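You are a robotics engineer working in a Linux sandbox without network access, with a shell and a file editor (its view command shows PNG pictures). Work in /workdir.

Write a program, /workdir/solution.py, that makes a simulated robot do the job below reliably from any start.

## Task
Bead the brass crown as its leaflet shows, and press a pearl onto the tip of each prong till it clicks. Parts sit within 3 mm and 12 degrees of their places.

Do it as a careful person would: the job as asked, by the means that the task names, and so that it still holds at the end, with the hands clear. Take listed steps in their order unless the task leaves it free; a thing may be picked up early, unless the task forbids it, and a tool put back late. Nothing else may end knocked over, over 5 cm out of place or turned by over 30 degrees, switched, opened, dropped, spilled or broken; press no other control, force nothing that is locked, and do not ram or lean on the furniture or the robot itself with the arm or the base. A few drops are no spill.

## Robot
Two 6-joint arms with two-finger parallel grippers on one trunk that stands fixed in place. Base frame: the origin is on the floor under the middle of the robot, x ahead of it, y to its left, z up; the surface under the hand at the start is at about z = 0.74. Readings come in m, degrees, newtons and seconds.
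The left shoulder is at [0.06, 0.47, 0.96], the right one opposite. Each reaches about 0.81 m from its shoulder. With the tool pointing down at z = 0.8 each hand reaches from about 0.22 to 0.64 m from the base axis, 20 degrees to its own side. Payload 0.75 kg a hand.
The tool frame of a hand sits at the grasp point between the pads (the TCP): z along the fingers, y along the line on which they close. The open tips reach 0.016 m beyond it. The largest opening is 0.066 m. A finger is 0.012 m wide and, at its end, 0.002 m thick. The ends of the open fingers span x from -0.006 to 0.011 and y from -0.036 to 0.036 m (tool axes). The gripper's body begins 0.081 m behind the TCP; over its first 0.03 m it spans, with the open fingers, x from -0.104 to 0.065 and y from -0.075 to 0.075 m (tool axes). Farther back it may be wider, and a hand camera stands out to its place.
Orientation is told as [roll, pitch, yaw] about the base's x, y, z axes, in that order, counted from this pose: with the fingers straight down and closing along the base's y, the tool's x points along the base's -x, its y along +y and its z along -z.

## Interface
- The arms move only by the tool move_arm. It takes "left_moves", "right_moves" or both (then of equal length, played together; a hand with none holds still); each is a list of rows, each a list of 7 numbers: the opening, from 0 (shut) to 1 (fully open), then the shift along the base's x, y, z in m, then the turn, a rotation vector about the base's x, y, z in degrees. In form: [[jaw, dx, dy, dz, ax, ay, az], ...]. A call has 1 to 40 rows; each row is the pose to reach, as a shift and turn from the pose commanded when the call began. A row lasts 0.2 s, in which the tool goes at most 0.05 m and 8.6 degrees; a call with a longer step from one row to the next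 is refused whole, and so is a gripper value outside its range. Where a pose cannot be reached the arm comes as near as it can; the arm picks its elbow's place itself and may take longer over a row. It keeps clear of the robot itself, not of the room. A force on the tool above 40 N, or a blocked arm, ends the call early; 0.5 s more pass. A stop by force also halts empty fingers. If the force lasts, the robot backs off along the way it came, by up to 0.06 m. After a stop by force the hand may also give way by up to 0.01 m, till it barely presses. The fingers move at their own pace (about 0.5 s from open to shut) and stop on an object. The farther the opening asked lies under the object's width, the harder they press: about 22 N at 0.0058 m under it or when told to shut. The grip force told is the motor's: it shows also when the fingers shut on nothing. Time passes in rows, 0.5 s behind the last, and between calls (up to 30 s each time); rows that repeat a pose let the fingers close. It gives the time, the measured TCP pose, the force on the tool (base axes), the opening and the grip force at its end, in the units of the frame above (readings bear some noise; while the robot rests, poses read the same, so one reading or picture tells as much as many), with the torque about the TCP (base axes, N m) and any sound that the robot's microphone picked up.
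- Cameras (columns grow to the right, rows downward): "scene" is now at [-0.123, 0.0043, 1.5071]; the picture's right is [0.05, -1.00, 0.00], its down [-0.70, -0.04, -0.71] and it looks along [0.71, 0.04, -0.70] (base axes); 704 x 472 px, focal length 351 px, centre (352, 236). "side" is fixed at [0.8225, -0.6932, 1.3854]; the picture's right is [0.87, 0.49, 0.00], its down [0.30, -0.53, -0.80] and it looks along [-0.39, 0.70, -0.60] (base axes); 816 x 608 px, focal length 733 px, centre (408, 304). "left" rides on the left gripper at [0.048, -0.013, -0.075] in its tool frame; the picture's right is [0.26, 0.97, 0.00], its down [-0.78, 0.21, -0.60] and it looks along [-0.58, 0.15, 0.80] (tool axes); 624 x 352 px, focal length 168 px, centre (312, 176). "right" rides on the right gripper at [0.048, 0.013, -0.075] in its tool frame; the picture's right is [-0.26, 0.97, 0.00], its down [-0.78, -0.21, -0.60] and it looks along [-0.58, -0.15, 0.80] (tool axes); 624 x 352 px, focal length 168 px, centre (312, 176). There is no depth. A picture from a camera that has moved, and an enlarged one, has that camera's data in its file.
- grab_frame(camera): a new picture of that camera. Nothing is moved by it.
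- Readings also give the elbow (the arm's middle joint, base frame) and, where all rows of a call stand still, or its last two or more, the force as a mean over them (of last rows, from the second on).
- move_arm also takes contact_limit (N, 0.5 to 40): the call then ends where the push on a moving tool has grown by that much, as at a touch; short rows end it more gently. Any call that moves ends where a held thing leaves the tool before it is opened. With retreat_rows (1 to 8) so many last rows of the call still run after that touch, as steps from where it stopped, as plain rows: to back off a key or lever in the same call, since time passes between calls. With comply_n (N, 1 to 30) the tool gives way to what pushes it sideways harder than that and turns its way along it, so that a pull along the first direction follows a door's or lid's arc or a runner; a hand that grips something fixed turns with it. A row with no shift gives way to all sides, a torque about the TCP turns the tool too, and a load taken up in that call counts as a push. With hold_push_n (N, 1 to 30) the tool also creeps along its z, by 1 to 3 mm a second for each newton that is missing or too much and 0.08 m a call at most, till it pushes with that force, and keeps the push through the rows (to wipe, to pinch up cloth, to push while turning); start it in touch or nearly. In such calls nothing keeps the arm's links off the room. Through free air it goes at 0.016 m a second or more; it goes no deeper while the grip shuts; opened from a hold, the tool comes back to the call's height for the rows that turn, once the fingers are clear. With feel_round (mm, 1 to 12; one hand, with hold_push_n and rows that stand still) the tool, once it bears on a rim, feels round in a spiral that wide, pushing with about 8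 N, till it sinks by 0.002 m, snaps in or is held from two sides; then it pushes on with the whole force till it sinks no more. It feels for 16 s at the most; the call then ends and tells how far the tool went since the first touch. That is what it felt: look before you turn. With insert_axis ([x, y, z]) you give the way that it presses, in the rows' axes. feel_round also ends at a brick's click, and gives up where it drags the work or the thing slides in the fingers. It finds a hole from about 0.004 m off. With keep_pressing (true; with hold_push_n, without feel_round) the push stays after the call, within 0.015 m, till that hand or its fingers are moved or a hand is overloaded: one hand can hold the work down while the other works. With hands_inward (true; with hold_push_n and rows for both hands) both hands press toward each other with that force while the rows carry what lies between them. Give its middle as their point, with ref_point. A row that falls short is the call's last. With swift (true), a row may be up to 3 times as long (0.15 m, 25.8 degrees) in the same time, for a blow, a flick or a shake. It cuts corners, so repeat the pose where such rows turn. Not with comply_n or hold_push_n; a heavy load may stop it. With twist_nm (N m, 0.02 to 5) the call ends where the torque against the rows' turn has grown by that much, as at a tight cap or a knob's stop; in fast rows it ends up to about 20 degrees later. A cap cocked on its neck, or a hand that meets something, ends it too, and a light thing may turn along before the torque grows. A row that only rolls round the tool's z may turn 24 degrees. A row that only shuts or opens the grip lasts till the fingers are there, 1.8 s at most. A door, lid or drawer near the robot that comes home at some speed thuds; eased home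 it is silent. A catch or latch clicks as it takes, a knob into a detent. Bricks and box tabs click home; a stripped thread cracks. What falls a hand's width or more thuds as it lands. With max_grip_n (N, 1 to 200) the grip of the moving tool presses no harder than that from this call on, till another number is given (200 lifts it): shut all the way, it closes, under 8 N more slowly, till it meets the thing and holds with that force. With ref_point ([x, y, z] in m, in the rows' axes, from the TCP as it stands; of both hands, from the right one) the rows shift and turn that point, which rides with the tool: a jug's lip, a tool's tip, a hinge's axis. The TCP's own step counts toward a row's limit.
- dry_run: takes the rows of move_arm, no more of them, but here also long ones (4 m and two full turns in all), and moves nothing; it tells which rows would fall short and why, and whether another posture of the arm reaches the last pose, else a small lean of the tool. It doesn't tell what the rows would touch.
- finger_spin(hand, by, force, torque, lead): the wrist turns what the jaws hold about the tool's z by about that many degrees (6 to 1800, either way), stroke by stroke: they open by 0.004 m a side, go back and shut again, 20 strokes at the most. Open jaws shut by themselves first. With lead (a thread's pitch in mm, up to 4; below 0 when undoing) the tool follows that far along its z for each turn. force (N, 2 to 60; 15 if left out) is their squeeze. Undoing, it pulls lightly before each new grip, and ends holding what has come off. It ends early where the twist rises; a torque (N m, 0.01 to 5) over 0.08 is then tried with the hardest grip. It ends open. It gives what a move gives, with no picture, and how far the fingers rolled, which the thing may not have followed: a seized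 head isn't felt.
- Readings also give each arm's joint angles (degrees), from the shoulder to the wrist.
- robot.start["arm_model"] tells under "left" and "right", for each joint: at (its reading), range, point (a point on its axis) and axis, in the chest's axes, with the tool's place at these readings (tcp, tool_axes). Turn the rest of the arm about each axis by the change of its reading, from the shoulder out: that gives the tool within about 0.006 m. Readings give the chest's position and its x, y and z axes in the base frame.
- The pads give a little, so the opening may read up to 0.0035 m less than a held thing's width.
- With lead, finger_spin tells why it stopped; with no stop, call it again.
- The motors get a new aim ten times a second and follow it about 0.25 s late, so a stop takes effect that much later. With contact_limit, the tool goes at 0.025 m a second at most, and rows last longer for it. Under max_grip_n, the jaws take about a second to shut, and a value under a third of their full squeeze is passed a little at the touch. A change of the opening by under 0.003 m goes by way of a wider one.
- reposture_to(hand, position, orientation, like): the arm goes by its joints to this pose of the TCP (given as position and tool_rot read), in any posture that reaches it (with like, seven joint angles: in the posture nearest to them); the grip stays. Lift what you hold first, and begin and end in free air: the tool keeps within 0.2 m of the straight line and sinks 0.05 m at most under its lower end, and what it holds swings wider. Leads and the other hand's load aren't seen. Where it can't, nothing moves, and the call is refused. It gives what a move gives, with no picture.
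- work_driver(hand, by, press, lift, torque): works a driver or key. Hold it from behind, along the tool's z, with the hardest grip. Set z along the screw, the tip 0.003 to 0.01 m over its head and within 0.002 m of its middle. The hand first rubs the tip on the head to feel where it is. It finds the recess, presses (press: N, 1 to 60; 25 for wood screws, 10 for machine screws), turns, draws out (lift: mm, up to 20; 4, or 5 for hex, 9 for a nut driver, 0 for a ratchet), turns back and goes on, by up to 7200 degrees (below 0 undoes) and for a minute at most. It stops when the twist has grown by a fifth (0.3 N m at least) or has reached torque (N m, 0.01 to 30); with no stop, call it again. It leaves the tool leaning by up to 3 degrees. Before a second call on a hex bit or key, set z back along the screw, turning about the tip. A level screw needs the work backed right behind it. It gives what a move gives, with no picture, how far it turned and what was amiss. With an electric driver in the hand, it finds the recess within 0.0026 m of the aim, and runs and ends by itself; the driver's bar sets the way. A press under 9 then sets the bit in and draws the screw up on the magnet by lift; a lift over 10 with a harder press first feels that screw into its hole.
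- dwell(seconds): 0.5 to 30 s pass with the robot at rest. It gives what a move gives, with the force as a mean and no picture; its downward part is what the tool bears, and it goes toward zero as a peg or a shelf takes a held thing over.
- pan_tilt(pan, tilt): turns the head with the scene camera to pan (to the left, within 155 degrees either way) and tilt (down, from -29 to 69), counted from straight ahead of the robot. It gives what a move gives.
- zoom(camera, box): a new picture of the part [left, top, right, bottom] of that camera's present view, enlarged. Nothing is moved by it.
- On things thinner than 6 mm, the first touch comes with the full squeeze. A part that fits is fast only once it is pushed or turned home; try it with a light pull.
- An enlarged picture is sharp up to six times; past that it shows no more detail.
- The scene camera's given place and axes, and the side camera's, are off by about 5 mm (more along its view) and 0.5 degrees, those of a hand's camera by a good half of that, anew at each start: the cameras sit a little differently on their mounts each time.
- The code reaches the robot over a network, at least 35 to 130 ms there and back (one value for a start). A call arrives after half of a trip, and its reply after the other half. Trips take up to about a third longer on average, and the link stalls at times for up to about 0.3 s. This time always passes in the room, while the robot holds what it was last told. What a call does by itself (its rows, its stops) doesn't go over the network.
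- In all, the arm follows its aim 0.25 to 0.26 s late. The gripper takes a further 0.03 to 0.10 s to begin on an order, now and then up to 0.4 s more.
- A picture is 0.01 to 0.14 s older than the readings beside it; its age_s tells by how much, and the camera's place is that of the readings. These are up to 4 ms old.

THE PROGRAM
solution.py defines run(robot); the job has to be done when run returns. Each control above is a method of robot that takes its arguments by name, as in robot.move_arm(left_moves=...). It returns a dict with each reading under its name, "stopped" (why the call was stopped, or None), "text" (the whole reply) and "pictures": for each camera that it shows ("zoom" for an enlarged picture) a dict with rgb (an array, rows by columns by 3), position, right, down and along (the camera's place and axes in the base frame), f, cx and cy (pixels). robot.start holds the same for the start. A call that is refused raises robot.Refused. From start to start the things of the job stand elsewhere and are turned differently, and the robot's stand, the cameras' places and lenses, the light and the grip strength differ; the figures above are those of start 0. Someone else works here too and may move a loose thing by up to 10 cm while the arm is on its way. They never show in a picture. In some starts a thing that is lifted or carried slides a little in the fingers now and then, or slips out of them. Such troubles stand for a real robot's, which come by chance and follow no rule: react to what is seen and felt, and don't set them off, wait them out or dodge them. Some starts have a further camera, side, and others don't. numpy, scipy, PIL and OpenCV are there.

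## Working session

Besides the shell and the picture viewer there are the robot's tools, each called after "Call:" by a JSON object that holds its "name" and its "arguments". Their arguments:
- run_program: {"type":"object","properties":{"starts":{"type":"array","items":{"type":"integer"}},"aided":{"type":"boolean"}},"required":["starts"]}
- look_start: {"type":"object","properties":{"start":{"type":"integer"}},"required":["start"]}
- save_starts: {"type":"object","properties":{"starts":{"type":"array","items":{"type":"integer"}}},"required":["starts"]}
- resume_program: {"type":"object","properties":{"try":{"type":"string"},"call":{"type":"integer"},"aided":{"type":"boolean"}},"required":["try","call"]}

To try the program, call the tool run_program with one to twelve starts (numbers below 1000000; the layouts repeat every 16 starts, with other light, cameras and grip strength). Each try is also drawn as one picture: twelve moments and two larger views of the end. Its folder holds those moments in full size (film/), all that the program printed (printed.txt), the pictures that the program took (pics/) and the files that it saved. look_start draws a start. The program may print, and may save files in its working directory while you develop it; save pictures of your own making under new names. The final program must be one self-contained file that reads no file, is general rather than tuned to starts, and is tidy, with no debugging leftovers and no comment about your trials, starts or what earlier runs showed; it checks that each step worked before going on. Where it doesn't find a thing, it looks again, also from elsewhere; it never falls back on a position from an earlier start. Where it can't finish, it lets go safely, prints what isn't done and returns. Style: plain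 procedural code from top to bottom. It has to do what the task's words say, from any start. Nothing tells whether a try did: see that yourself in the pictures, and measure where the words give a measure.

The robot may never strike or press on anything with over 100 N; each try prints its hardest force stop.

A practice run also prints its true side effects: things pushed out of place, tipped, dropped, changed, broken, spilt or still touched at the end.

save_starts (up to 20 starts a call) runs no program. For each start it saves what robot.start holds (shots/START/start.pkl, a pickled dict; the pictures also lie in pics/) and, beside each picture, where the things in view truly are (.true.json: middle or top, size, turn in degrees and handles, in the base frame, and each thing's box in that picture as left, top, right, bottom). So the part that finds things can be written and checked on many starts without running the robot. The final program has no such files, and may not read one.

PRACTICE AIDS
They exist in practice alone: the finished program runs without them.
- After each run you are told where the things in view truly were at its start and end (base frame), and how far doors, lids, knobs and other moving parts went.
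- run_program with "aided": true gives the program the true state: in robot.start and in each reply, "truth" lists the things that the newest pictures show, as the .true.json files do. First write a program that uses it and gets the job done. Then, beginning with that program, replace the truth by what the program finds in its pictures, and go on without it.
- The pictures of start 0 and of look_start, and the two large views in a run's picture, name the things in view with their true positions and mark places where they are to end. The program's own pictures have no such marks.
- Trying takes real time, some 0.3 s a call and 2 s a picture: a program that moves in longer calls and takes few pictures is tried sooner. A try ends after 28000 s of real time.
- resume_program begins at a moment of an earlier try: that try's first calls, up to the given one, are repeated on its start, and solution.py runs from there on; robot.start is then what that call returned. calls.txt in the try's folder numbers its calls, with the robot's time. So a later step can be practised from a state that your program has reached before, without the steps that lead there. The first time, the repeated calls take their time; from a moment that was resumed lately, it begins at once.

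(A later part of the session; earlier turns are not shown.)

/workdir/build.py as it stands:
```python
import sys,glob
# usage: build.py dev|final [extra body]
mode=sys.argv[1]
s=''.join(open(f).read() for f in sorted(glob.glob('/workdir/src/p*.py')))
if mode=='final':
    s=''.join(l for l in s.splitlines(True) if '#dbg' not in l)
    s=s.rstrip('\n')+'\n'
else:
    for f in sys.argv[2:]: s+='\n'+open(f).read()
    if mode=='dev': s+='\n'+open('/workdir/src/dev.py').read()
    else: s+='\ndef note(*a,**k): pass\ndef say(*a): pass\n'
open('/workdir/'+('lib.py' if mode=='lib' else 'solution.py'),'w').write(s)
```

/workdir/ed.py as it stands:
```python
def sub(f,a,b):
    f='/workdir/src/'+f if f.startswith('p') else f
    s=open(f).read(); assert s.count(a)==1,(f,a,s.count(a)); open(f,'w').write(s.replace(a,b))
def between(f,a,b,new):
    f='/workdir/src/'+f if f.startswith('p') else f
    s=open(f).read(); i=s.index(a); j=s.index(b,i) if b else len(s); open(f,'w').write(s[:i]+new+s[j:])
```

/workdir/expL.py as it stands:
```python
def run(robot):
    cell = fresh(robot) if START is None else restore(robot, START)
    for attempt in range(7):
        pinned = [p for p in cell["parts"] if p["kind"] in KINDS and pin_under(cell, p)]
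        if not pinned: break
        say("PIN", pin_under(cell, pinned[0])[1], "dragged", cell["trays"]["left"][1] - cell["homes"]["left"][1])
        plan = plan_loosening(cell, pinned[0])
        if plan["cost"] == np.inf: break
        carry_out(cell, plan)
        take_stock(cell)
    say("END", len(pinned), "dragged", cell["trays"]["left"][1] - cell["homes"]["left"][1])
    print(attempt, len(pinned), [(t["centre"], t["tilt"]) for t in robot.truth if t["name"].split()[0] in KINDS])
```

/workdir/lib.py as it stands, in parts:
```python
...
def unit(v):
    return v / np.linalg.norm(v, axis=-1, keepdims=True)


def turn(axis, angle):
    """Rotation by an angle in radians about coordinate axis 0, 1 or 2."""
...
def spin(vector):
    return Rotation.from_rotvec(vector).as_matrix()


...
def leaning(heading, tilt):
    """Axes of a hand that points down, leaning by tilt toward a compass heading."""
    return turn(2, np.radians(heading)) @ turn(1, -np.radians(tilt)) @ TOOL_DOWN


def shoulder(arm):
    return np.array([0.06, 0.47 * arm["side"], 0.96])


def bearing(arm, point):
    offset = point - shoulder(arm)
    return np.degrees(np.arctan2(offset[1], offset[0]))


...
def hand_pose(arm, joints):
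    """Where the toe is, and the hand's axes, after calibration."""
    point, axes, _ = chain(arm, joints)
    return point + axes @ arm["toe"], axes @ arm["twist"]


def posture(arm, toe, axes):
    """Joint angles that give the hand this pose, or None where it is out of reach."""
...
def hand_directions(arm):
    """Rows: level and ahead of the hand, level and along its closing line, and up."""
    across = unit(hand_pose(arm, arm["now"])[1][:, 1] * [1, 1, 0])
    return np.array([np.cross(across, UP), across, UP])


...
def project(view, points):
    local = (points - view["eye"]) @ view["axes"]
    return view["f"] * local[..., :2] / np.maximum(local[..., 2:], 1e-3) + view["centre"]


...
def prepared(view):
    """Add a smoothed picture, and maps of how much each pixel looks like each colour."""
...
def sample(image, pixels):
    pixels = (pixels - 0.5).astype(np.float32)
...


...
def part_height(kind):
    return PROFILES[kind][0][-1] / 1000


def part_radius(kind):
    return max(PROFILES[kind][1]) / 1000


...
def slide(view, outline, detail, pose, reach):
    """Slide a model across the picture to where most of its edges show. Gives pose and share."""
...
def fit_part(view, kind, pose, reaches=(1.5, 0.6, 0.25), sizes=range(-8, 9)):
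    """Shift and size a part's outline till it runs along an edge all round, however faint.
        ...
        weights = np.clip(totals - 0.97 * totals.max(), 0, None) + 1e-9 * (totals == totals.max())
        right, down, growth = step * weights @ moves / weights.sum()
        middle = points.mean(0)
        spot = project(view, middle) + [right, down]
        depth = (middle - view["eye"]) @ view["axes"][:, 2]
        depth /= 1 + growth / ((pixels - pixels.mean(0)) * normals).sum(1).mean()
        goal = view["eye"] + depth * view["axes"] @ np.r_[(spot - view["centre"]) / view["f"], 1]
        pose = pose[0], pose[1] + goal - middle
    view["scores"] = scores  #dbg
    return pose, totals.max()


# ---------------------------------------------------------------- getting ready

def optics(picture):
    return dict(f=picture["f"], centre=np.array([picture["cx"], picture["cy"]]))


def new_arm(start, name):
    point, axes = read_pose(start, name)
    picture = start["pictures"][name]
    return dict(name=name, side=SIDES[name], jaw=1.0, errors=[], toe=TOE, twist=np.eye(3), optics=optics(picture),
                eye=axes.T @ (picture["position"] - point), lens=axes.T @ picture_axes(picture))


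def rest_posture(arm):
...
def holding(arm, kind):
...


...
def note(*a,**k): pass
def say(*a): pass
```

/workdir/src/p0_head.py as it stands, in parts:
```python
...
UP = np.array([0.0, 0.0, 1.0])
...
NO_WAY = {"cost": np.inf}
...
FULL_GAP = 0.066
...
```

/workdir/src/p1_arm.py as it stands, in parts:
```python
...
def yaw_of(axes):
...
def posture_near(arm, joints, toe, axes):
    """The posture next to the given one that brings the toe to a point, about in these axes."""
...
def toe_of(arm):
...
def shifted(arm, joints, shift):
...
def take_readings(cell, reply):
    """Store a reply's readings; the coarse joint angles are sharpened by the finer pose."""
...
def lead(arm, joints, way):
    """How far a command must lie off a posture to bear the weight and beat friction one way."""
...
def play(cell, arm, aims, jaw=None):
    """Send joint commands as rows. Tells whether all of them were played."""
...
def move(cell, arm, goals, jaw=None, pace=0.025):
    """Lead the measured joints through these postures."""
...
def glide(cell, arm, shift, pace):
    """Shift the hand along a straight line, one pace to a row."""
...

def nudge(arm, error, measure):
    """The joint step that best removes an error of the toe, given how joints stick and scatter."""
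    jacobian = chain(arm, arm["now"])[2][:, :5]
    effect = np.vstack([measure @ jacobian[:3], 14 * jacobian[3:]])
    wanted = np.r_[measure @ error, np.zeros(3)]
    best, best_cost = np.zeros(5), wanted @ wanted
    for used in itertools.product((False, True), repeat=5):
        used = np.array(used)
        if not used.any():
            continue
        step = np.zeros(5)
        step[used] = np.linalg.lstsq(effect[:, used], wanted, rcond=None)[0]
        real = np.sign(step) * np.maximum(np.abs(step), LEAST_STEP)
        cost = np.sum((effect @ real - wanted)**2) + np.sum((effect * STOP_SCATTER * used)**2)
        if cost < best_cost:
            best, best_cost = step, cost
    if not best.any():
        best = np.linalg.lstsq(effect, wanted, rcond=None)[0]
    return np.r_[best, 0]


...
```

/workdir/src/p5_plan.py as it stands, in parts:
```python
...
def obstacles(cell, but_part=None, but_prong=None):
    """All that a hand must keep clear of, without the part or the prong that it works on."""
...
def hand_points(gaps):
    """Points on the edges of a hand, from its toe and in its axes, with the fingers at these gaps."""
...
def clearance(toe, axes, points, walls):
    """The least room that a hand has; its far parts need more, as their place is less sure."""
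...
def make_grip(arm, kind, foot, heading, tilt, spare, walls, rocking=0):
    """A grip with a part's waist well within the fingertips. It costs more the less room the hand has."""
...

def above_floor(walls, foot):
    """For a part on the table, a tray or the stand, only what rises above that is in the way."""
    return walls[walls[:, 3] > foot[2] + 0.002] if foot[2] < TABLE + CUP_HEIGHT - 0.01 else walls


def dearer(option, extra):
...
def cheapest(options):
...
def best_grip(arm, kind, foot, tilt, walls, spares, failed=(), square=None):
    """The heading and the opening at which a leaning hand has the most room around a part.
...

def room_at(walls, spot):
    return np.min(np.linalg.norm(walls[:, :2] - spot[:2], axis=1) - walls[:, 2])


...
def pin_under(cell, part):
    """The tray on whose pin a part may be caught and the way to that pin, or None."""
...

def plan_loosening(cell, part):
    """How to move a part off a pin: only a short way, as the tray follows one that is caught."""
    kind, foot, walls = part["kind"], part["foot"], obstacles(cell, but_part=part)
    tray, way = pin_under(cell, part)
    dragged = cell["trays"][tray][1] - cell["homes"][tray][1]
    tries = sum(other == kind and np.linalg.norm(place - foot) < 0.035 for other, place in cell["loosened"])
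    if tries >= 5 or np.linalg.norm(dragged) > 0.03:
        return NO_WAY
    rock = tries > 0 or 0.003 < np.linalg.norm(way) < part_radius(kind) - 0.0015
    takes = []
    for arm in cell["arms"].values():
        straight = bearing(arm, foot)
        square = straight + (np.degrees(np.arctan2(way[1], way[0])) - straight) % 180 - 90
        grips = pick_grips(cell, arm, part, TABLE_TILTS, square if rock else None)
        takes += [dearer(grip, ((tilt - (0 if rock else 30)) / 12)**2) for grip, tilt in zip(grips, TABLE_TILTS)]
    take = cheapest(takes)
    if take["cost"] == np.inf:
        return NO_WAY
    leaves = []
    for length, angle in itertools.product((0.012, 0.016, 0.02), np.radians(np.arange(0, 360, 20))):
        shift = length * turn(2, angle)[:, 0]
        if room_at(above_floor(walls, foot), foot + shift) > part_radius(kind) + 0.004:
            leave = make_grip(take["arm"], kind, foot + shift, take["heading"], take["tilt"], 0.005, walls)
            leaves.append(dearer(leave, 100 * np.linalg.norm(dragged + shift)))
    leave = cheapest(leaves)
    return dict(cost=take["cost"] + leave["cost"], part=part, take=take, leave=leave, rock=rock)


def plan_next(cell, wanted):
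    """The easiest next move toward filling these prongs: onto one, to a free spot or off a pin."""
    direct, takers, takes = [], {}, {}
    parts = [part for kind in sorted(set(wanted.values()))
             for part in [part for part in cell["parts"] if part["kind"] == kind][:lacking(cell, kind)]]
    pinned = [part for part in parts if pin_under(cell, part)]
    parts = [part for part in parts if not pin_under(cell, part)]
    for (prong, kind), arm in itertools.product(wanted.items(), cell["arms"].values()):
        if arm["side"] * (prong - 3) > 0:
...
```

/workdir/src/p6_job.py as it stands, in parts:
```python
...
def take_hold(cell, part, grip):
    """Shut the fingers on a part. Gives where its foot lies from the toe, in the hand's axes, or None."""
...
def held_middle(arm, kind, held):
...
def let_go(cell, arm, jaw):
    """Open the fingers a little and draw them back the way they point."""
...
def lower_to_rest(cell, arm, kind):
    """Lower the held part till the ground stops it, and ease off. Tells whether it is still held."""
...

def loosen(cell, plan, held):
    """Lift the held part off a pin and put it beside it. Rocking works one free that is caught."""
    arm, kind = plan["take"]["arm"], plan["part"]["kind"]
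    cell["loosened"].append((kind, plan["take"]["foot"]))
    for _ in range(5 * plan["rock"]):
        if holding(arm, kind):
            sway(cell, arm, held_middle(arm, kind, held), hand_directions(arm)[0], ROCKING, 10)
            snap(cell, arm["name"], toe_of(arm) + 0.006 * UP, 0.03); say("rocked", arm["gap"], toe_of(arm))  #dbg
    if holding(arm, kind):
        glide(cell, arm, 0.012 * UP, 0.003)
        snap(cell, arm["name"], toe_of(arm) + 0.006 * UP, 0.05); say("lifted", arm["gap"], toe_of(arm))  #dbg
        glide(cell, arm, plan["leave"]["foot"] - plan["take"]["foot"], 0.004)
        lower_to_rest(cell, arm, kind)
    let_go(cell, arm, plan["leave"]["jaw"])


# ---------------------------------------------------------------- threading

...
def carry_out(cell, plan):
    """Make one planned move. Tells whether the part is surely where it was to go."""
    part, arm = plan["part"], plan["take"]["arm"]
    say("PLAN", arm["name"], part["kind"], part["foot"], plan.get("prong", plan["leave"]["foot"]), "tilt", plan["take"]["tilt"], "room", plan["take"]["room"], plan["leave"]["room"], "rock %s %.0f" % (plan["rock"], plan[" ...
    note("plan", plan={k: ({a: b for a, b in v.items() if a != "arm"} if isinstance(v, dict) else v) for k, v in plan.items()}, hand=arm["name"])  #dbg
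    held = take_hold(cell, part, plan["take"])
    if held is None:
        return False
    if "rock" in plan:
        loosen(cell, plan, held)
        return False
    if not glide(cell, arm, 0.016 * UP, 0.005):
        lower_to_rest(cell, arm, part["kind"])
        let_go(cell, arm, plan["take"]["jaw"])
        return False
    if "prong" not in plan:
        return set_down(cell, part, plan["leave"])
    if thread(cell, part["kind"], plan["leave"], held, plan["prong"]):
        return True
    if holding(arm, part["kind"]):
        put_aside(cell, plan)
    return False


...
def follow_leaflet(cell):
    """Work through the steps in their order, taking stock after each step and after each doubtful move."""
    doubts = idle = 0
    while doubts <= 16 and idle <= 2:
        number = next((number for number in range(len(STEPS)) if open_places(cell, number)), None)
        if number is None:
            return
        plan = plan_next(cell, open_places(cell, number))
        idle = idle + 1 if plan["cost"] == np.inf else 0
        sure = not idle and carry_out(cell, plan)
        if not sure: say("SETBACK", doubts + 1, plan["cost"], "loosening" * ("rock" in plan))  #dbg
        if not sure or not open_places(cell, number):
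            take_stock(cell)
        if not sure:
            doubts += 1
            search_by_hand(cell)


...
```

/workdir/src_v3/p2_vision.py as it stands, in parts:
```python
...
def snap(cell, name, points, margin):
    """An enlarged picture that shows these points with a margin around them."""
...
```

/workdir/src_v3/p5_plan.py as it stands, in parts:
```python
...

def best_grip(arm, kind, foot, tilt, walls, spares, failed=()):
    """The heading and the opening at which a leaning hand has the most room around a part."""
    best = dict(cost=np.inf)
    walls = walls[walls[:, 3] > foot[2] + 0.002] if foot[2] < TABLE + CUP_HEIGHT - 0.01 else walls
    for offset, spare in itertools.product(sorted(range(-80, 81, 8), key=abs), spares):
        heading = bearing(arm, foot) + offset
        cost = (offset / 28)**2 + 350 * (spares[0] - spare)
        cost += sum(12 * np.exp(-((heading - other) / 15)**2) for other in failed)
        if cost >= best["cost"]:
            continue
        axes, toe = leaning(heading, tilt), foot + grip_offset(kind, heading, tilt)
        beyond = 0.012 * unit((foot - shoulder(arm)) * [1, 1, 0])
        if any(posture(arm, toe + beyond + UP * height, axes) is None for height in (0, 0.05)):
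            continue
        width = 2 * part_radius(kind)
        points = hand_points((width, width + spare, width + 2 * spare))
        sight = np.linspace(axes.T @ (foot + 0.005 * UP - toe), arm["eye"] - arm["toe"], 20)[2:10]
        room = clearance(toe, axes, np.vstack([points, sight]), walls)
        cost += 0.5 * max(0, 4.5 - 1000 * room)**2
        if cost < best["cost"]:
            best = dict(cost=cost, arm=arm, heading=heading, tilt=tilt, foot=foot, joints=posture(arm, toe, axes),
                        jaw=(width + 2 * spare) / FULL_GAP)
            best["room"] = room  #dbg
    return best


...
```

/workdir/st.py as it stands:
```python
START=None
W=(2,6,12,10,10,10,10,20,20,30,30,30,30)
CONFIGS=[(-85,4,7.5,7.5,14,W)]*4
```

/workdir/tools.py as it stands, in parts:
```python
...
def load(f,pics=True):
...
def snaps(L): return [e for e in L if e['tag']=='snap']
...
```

View /workdir/pics/m.png

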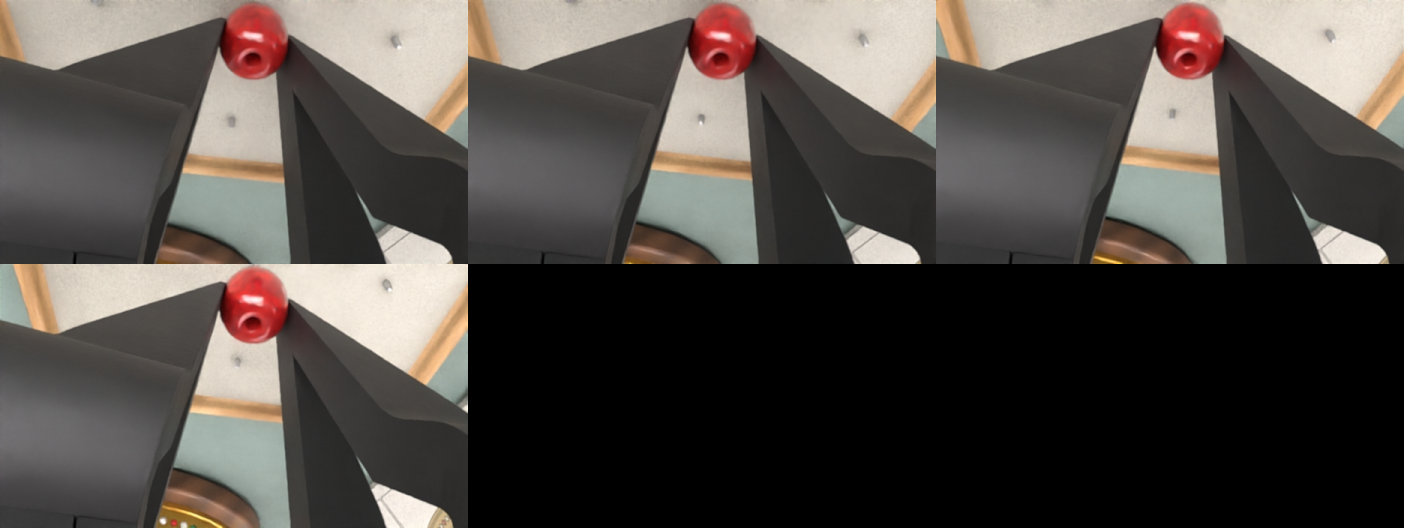

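```bash
cd /workdir && cat ed.py tools.py | head -60; grep -n "ROCKING\|rocking\|square\|\"rock\"" src/*.py | cut -c1-90
```

```text
def sub(f,a,b):
    f='/workdir/src/'+f if f.startswith('p') else f
    s=open(f).read(); assert s.count(a)==1,(f,a,s.count(a)); open(f,'w').write(s.replace(a,b))
def between(f,a,b,new):
    f='/workdir/src/'+f if f.startswith('p') else f
    s=open(f).read(); i=s.index(a); j=s.index(b,i) if b else len(s); open(f,'w').write(s[:i]+new+s[j:])
from lib import *
import pickle,json
from mont import mont
np.set_printoptions(suppress=True,precision=4,linewidth=200)
import glob
class _V(dict):
    pass
def load(f,pics=True):
    L=pickle.load(open(f if f.endswith('.pkl') else f'/workdir/runs/{f}/log.pkl','rb'))
    if not f.endswith('.pkl') and pics:
        Z=sorted(glob.glob(f'/workdir/runs/{f}/pics/*_zoom.png'),key=lambda p:int(p.split('/')[-1].split('_')[0]))
        S=[e for e in L if e['tag']=='snap']
        if S and S[0]['view']['rgb'] is None:
            for e,z in zip(S,Z[len(Z)-len(S):]): e['view']['rgb']=cv2.imread(z)[...,::-1].copy()
    return L
def old(p): return prepared(dict(rgb=p['rgb'],f=p['f'],centre=np.array([p['cx'],p['cy']]),eye=np.array(p['position']),axes=picture_axes(p)))
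def draw(view,im=None,k=2):
    if im is None: im=cv2.resize(view['rgb'][...,::-1],None,fx=k,fy=k,interpolation=cv2.INTER_CUBIC)
    d=view.pop('fit',None)
    if d:
        for p in d['pixels']:
            if np.abs(p).max()<5000: cv2.circle(im,tuple((p*k).astype(int)),1,(255,0,0),-1)
        for p,g in zip(d['edges'],d['good']): cv2.circle(im,tuple((p*k).astype(int)),1,(255,0,255) if g else (0,0,0),-1)
    return im
A=['008_start0']+[f'009_start{k}' for k in range(1,9)]+[f'010_start{k}' for k in range(9,16)]
def snaps(L): return [e for e in L if e['tag']=='snap']
def mkarm(n): return dict(name=n,side=SIDES[n],toe=TOE,twist=np.eye(3),eye=np.array([.048,-.013*SIDES[n],-.075]),errors=[])
def cells():
    out=[]
    for f in ('cells0.pkl','cells1.pkl'):
        for k,c in load(f):
            c.update(failed=[],arms={n:mkarm(n) for n in SIDES},busy=None,stacks=[[] for _ in range(7)]);c.setdefault('crown',(np.eye(3),c['stand']))
            out.append((int(k.split('start')[1]),c))
    return sorted(out,key=lambda x:x[0])
src/p0_head.py:45:ROCKING = 19
src/p5_plan.py:47:def make_grip(arm, kind, foot, heading, tilt, spare, walls, rocking=0):
src/p5_plan.py:51:    height = 0.0033 if rocking else 0.0007
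src/p5_plan.py:53:    rolls = [spin(np.radians(angle) * ahead) for angle in (-rocking, roc
src/p5_plan.py:81:def best_grip(arm, kind, foot, tilt, walls, spares, failed=(), square=No
src/p5_plan.py:84:    A hand that is to rock the part keeps near the heading given as squa
src/p5_plan.py:88:        heading = (bearing(arm, foot) if square is None else square) + o
src/p5_plan.py:89:        cost = (offset / (28 if square is None else 12))**2 + 350 * (spa
src/p5_plan.py:92:            grip = make_grip(arm, kind, foot, heading, tilt, spare, wall
src/p5_plan.py:97:def pick_grips(cell, arm, part, tilts, square=None):
src/p5_plan.py:102:    return [best_grip(arm, part["kind"], part["foot"], tilt, walls, (0.
src/p5_plan.py:152:        square = straight + (np.degrees(np.arctan2(way[1], way[0])) - s
src/p5_plan.py:153:        grips = pick_grips(cell, arm, part, TABLE_TILTS, square if rock
src/p6_job.py:117:    for _ in range(5 * plan["rock"]):
src/p6_job.py:119:            sway(cell, arm, held_middle(arm, kind, held), hand_direction
src/p6_job.py:312:    say("PLAN", arm["name"], part["kind"], part["foot"], plan.get("prong
src/p6_job.py:317:    if "rock" in plan:
src/p6_job.py:349:        if not sure: say("SETBACK", doubts + 1, plan["cost"], "loosening
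```

```bash
cd /workdir && rm -rf src_v4 && cp -r src src_v4 && python3 - <<'E'
from ed import *
sub('p0_head.py','ROCKING = 19\n','LIGHT_GRIP, FULL_GRIP = 14, 200\n')
between('p5_plan.py','def make_grip(','def above_floor(','''def make_grip(arm, kind, foot, heading, tilt, spare, walls):
    """A grip with a part's waist well within the fingertips. It costs more the less room the hand has."""
    ahead, axes, width = turn(2, np.radians(heading))[:, 0], leaning(heading, tilt), 2 * part_radius(kind)
    offset = 0.0007 * UP - (part_height(kind) / 2 - 0.0007) * np.tan(np.radians(45 - tilt)) * ahead
    beyond = 0.012 * unit((foot - shoulder(arm)) * [1, 1, 0])
    if any(posture(arm, foot + offset + beyond + lift * UP, axes) is None for lift in (0, 0.05)):
        return NO_WAY
    sight = np.linspace(axes.T @ (0.005 * UP - offset), arm["eye"] - arm["toe"], 20)[2:10]
    points = np.vstack([hand_points((width, width + spare, width + 2 * spare)), sight])
    room = clearance(foot + offset, axes, points, above_floor(walls, foot))
    return dict(cost=0.5 * max(0, 4.5 - 1000 * room)**2, arm=arm, heading=heading, tilt=tilt, foot=foot, offset=offset,
                room=room,  #dbg
                joints=posture(arm, foot + offset, axes), jaw=(width + 2 * spare) / FULL_GAP)


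''')
between('p5_plan.py','def best_grip(','def room_at(','''def best_grip(arm, kind, foot, tilt, walls, spares, failed=()):
    """The heading and the opening at which a leaning hand has the most room around a part."""
    best = NO_WAY
    for offset, spare in itertools.product(sorted(range(-80, 81, 8), key=abs), spares):
        heading = bearing(arm, foot) + offset
        cost = (offset / 28)**2 + 350 * (spares[0] - spare)
        cost += sum(12 * np.exp(-((heading - other) / 15)**2) for other in failed)
        if cost < best["cost"]:
            best = cheapest([best, dearer(make_grip(arm, kind, foot, heading, tilt, spare, walls), cost)])
    return best


def pick_grips(cell, arm, part, tilts):
    """A part's best grip at each tilt, away from the headings that have failed on it."""
    walls = obstacles(cell, but_part=part)
    failed = [heading for place, name, heading in cell["failed"]
              if name == arm["name"] and np.linalg.norm(place - part["foot"]) < 0.008]
    return [best_grip(arm, part["kind"], part["foot"], tilt, walls, (0.008, 0.005, 0.003), failed) for tilt in tilts]


''')
between('p5_plan.py','def plan_loosening(','def plan_next(','''def plan_loosening(cell, part):
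    """How to draw a part off a pin with a steep hand, and to set it down only a short way off.

    The tray follows a part that is caught, and turns with it till two of its ten flats lie on the
    pads. So further grips keep to those flats, and none is made once the tray has strayed.
    """
    kind, foot, walls = part["kind"], part["foot"], obstacles(cell, but_part=part)
    tray, way = pin_under(cell, part)
    (axes, middle), (home_axes, home) = cell["trays"][tray], cell["homes"][tray]
    earlier = [grip["heading"] for grip in cell["loosened"] if np.linalg.norm(grip["foot"] - foot) < 0.03]
    if len(earlier) >= 8 or np.linalg.norm(middle - home) > 0.035 or abs(yaw_of(home_axes.T @ axes)) > 0.42:
        return NO_WAY
    take = NO_WAY
    headings = earlier[0] + np.arange(0, 360, 36) if earlier else np.arange(0, 360, 6)
    for arm, tilt, heading in itertools.product(cell["arms"].values(), range(4, 47, 3), headings):
        askew = (heading - np.degrees(np.arctan2(way[1], way[0])) + 90) % 180 - 90
        cost = (askew / 15)**2 + (tilt / 8)**2 + ((heading - bearing(arm, foot) + 180) % 360 - 180)**2 / 60**2
        if cost < take["cost"]:
            take = cheapest([take, dearer(make_grip(arm, kind, foot, heading, tilt, 0.006, walls), cost)])
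    if take["cost"] == np.inf:
        return NO_WAY
    take["offset"] = take["offset"] - 0.001 * turn(2, np.radians(take["heading"]))[:, 0]
    leaves = []
    for length, angle in itertools.product((0.012, 0.016, 0.02), np.radians(np.arange(0, 360, 20))):
        shift = length * turn(2, angle)[:, 0]
        if room_at(above_floor(walls, foot), foot + shift) > part_radius(kind) + 0.005:
            leave = make_grip(take["arm"], kind, foot + shift, take["heading"], take["tilt"], 0.005, walls)
            leaves.append(dearer(leave, 100 * np.linalg.norm(middle + shift - home)))
    leave = cheapest(leaves)
    return dict(cost=take["cost"] + leave["cost"], part=part, take=take, leave=leave, pinned=True)


''')
sub('p2_vision.py','''    view["scores"] = scores  #dbg
    return pose, totals.max()
''','''    view["scores"] = scores  #dbg
    return pose, totals.max()


def lean_of(view, kind, foot, axis):
    """By how many degrees a bead is turned from upright about a level axis, going by its hole."""
    half, angles = UP * part_height(kind) / 2, np.radians(np.arange(0, 360, 20))
    circle = np.c_[np.cos(angles), np.sin(angles), 0 * angles]
    rings = np.array([half + radius * circle for radius in (0.0005, 0.0012, 0.0028, 0.0034)])
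    leans, contrasts = np.arange(-40, 41, 2), []
    for lean in leans:
        pixels = project(view, foot + half + rings @ spin(np.radians(lean) * axis).T)
        shades = np.log(sample(view["smooth"], pixels).mean(2) + 10)
        contrasts.append(np.percentile(shades[2:], 30) - shades[:2].mean())
    note("lean", contrasts=contrasts)  #dbg
    return leans[np.argmax(contrasts)] if max(contrasts) > 0.1 else 0
''')
E
python3 build.py lib && cat > t40.py <<'E'
from tools import *
import lib,sys
last={}
lib.note=lambda tag,**k: last.update(k)
for r in sys.argv[1:]:
    L=load(r); out=[]
    for e in snaps(L):
        a=e['arm']
        if not a or not e['truth'] or a.get('jaw')!=0 or not holding(a,'red'): continue
        toe,axes=hand_pose(a,a['now']); view=prepared(e['view'])
        t=min([t for t in e['truth'] if t['name'].startswith('red')],key=lambda t:np.linalg.norm(np.array(t['centre'])-toe))
        g=toe+axes@np.array([-0.007,0,-0.006])-0.0097*UP
        pose,_=slide(view,part_outline,'red',(np.eye(3),g),0.006)
        (_,f),sh=fit_part(view,'red',pose,(3,1,0.3),sizes=(0,))
        l=lean_of(view,'red',f,hand_directions(a)[1])
        out.append('%d:%d(%.1f)'%(t['tilt'],l,max(last['contrasts'])))
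    print(r,' '.join(out))
E
python3 t40.py 046_start0 050_start32 050_start16 047_start53 053_start64 052_start48
```

```text
046_start0 
050_start32 0:-8(1.2) 1:-10(0.8) 1:-10(0.8) 0:-6(0.9) 2:-6(1.3) 4:-2(1.3) 7:0(1.2) 11:4(1.1) 14:8(1.1) 11:0(1.2) 3:-4(1.0) 4:-4(1.0) 4:-4(1.3) 4:-4(1.2) 3:-6(1.2) 3:-6(1.2) 3:-6(1.3) 3:-4(1.3) 7:0(1.2)
050_start16 1:-4(0.6) 1:-12(0.7) 0:-10(0.9) 0:-12(0.6) 0:-4(1.2) 6:2(1.1) 6:0(1.2) 6:2(1.1) 6:0(1.1) 6:0(1.2) 6:2(1.1) 6:0(1.2) 5:-2(0.9) 2:-6(1.0) 1:-6(1.2) 1:-6(1.2) 2:-8(1.3) 3:-8(1.0) 4:-10(1.1) 4:-10(1.2) 4:-10(1.2)
047_start53 1:0(1.3) 1:-4(1.3) 1:-2(1.2) 2:-6(0.8) 1:-6(0.8) 1:-6(0.8) 3:-8(0.9) 7:-12(0.9) 9:-14(1.0) 10:-16(0.9) 10:-14(0.9) 10:-14(1.0) 10:-14(0.9) 10:-14(0.9) 10:-14(0.9) 7:-12(1.0) 7:-12(0.8) 7:-12(0.9) 8:-10(0.8) 8:-12(0.8) 8:-12(0.9) 8:-10(0.8) 8:-10(0.8) 8:-10(0.8) 8:-6(0.6)
053_start64 2:-6(0.7) 2:-8(0.7) 1:-8(0.7) 1:-6(0.8) 1:-6(0.9) 1:-6(0.8) 0:-6(0.8) 1:-2(0.8) 1:-4(0.7) 1:-2(0.9) 1:-4(0.7) 1:-4(0.8) 1:-2(0.8) 1:-4(0.8) 1:-2(0.8) 1:-6(0.7) 1:-4(0.8)
052_start48 0:-6(0.7) 1:-4(0.8) 3:0(0.8) 6:-2(0.6) 4:0(-0.0) 1:-6(0.6) 2:-4(0.8) 4:0(0.6) 5:-6(0.2) 1:-4(0.8) 2:-4(0.8) 5:-2(0.7) 2:-6(0.6)
```

```bash
cd /workdir && python3 - <<'E'
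from ed import *
sub('p2_vision.py','rings = np.array([half + radius * circle for','rings = np.array([half - 0.0009 * UP + radius * circle for')
between('p6_job.py','def loosen(','# ---------------------------------------------------------------- threading','''def sight_held(cell, arm, kind, held):
    """From a picture, where the held part's foot now lies from the toe and how far its top leans ahead."""
    toe, axes = hand_pose(arm, arm["now"])
    view = snap(cell, arm["name"], held_middle(arm, kind, held), 0.025)
    (_, foot), _ = fit_part(view, kind, (np.eye(3), toe + axes @ held), (3, 1, 0.3), sizes=(0,))
    return axes.T @ (foot - toe), 0 if kind == "pearl" else lean_of(view, kind, foot, axes[:, 1])


def draw_off_pin(cell, arm, kind, held):
    """Pull gently upward till the hand bears no load. Gives the part's lean, or None where it slips."""
    first = held = sight_held(cell, arm, kind, held)[0]
    raised = shifted(arm, arm["now"], 0.012 * UP)
    play(cell, arm, [raised + lead(arm, raised, 0)])
    for seconds in [3] * 5 + [6] * 4 + [15] * 3 + [30] * 12:
        reply = cell["robot"].dwell(seconds=seconds)
        take_readings(cell, reply)
        held, lean = sight_held(cell, arm, kind, held)
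        say("hang", seconds, "h %.1f" % (1000 * (toe_of(arm) - hand_pose(arm, raised)[0])[2] + 12), "F %.1f" % reply[arm["name"] + "_mean force"][2], "slip", held - first, "lean", lean, "gap", arm["gap"])  #dbg
        if not holding(arm, kind) or np.linalg.norm(held - first) > 0.004:
            return None
        if seconds == 30 and reply[arm["name"] + "_mean force"][2] > -0.3:
            break
    return lean


def loosen(cell, plan):
    """Draw a part off the pin that it may be caught on, and stand it upright beside it."""
    take, kind = plan["take"], plan["part"]["kind"]
    arm = take["arm"]
    cell["loosened"].append(take)
    limit_grip(cell, arm, LIGHT_GRIP)
    held = take_hold(cell, plan["part"], take)
    lean = None if held is None else draw_off_pin(cell, arm, kind, held)
    if lean is not None:
        toe, axes = hand_pose(arm, arm["now"])
        middle, upright = held_middle(arm, kind, held), spin(-np.radians(lean) * (abs(lean) > 6) * axes[:, 1])
        move(cell, arm, [posture_near(arm, arm["now"], middle + upright @ (toe - middle) + 0.003 * UP, upright @ axes)])
        glide(cell, arm, plan["leave"]["foot"] - take["foot"], 0.004)
        say("shifted", lean, sight_held(cell, arm, kind, held))  #dbg
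        lower_to_rest(cell, arm, kind)
    let_go(cell, arm, take["jaw"])
    limit_grip(cell, arm, FULL_GRIP)


''')
sub('p6_job.py','''    held = take_hold(cell, part, plan["take"])
    if held is None:
        return False
    if "rock" in plan:
        loosen(cell, plan, held)
        return False
''','''    if "pinned" in plan:
        loosen(cell, plan)
        return False
    held = take_hold(cell, part, plan["take"])
    if held is None:
        return False
''')
sub('p6_job.py','''"rock %s %.0f" % (plan["rock"], plan["take"]["heading"]) if "rock" in plan else ""''','''"pinned %.0f" % plan["take"]["heading"] if "pinned" in plan else ""''')
sub('p6_job.py','("rock" in plan)','("pinned" in plan)')
sub('p1_arm.py','def nudge(','''def limit_grip(cell, arm, newtons):
    rows = {arm["name"] + "_moves": [[arm["jaw"], 0, 0, 0, 0, 0, 0]]}
    take_readings(cell, cell["robot"].move_arm(max_grip_n=newtons, **rows))


def nudge(''')
E
python3 build.py lib; python3 t40.py 050_start32 047_start53 053_start64; cat t35.py; python3 t35.py
```

```text
050_start32 0:0(1.2) 1:-2(0.7) 1:2(0.8) 0:6(0.6) 2:0(1.3) 4:2(1.3) 7:4(1.3) 11:10(1.1) 14:14(1.1) 11:4(1.1) 3:2(1.1) 4:2(1.1) 4:2(1.3) 4:0(1.2) 3:0(1.3) 3:0(1.2) 3:0(1.3) 3:0(1.3) 7:8(1.2)
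047_start53 1:0(1.3) 1:-2(1.3) 1:4(1.3) 2:-2(0.8) 1:-2(0.8) 1:-2(0.9) 3:-6(0.9) 7:-10(0.9) 9:-12(1.0) 10:-12(1.0) 10:-12(0.9) 10:-12(1.0) 10:-12(1.0) 10:-12(0.9) 10:-12(1.0) 7:-10(1.0) 7:-10(0.9) 7:-8(0.9) 8:-8(0.9) 8:-8(0.9) 8:-8(0.9) 8:-8(0.9) 8:-8(0.9) 8:-8(0.9) 8:-4(0.6)
053_start64 2:-2(0.7) 2:-4(0.7) 1:-4(0.8) 1:-2(0.8) 1:-2(0.9) 1:-2(0.8) 0:-2(0.8) 1:2(0.8) 1:0(0.8) 1:2(0.9) 1:-2(0.8) 1:0(0.8) 1:0(0.8) 1:-2(0.8) 1:2(0.8) 1:-4(0.7) 1:-2(0.9)
from tools import *
import time
for r in ['017_start0','017_start5','017_start10','034_start26','016_start18','016_start22','016_start23','014_start14','016_start31']:
    L=load(r,False);e=[e for e in L if e['tag']=='survey'][0]
    cell=dict(e,failed=[],arms={n:mkarm(n) for n in SIDES},busy=None,stacks=[[] for _ in range(7)],homes=e['trays'],loosened=[])
    for p in cell['parts']:
        if p['kind'] not in('orange','purple') and pin_under(cell,p):
            t=time.time();P=plan_loosening(cell,p);w=pin_under(cell,p)[1]
            if P['cost']==np.inf: print(r,p['kind'],'NONE');continue
            print(r,p['kind'],(1000*w[:2]).round(1),'cost %.1f'%P['cost'],P['rock'],P['take']['arm']['name'],'tilt',P['take']['tilt'],'head %.0f'%P['take']['heading'],'room %.1f %.1f'%(1000*P['take']['room'],1000*P['leave']['room']),(1000*(P['leave']['foot']-p['foot']))[:2].round(),'%.1fs'%(time.time()-t))Traceback (most recent call last):
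  File "/workdir/t35.py", line 10, in <module>
    print(r,p['kind'],(1000*w[:2]).round(1),'cost %.1f'%P['cost'],P['rock'],P['take']['arm']['name'],'tilt',P['take']['tilt'],'head %.0f'%P['take']['heading'],'room %.1f %.1f'%(1000*P['take']['room'],1000*P['leave']['room']),(1000*(P['leave']['foot']-p['foot']))[:2].round(),'%.1fs'%(time.time()-t))
                                                                  ~^^^^^^^^
KeyError: 'rock'
```

```bash
cd /workdir && sed -i "s/P\['rock'\],//" t35.py && python3 t35.py; echo "START=None;KINDS=('red',)" > st.py; sed -i 's/range(7)/range(9)/' expL.py; python3 build.py dev expcommon.py st.py expL.py; cat > t41.py <<'E'
import sys,re,glob
for r in sys.argv[1:]:
  for f in sorted(glob.glob(f'/workdir/runs/{r}*/say.txt')):
    print('==',f.split('/')[-2]); out=[];t=0
    for l in open(f):
        w=l.split()
        if len(w)<2: continue
        if w[1]=='hang':
            t+=int(w[2]); m=re.search(r'h (\S+) F (\S+) slip \[(\S+) (\S+) (\S+)\] lean (\S+)',l)
            out.append(f'{t}:h{float(m[1]):.0f},F{m[2]},s{m[3]},l{m[6]}')
        elif w[1] in('PIN','END','shifted','stopped:') or (w[1]=='PLAN' and 'pinned' in l):
            if out: print('   ',' '.join(out if len(out)<9 else out[:2]+out[4:-3:3]+out[-3:])); out=[];t=0
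            print(' ',re.sub(r'array|np.int64|\s+',' ',l[5:].strip())[:120])
E
```

```text
017_start0 red [-1.6 -4.5] cost 6.5 left tilt 13 head 270 room 7.9 9.4 [ 2. 12.] 0.3s
017_start5 red [1.9 4. ] cost 3.7 left tilt 4 head 252 room 5.6 6.4 [  2. -12.] 0.3s
017_start10 red [-6.1 -4.9] cost 3.0 left tilt 7 head 30 room 6.8 5.2 [ 2. 12.] 0.2s
034_start26 red [-9.1 -5.1] cost 2.3 left tilt 4 head 24 room 5.4 3.9 [ 2. 12.] 0.2s
016_start18 green [-8.6 -0.8] cost 4.3 left tilt 13 head 6 room 4.8 3.8 [ 2. 12.] 0.2s
016_start22 red [-2.4 10. ] cost 2.1 left tilt 4 head 288 room 5.7 7.4 [  2. -12.] 0.3s
016_start23 red [-9.1  2.5] cost 20.2 left tilt 25 head 342 room 2.8 0.8 [-3. 20.] 0.2s
014_start14 red [7.9 3.2] cost 2.3 left tilt 4 head 12 room 5.3 3.9 [  2. -12.] 0.1s
016_start31 green [-0.6 -0.1] cost 2.0 left tilt 4 head 6 room 5.2 6.8 [-15.  -5.] 0.2s
016_start31 green [-5.3 -6.9] cost 11.4 left tilt 19 head 24 room 3.6 5.7 [ 2. 12.] 0.3s
```

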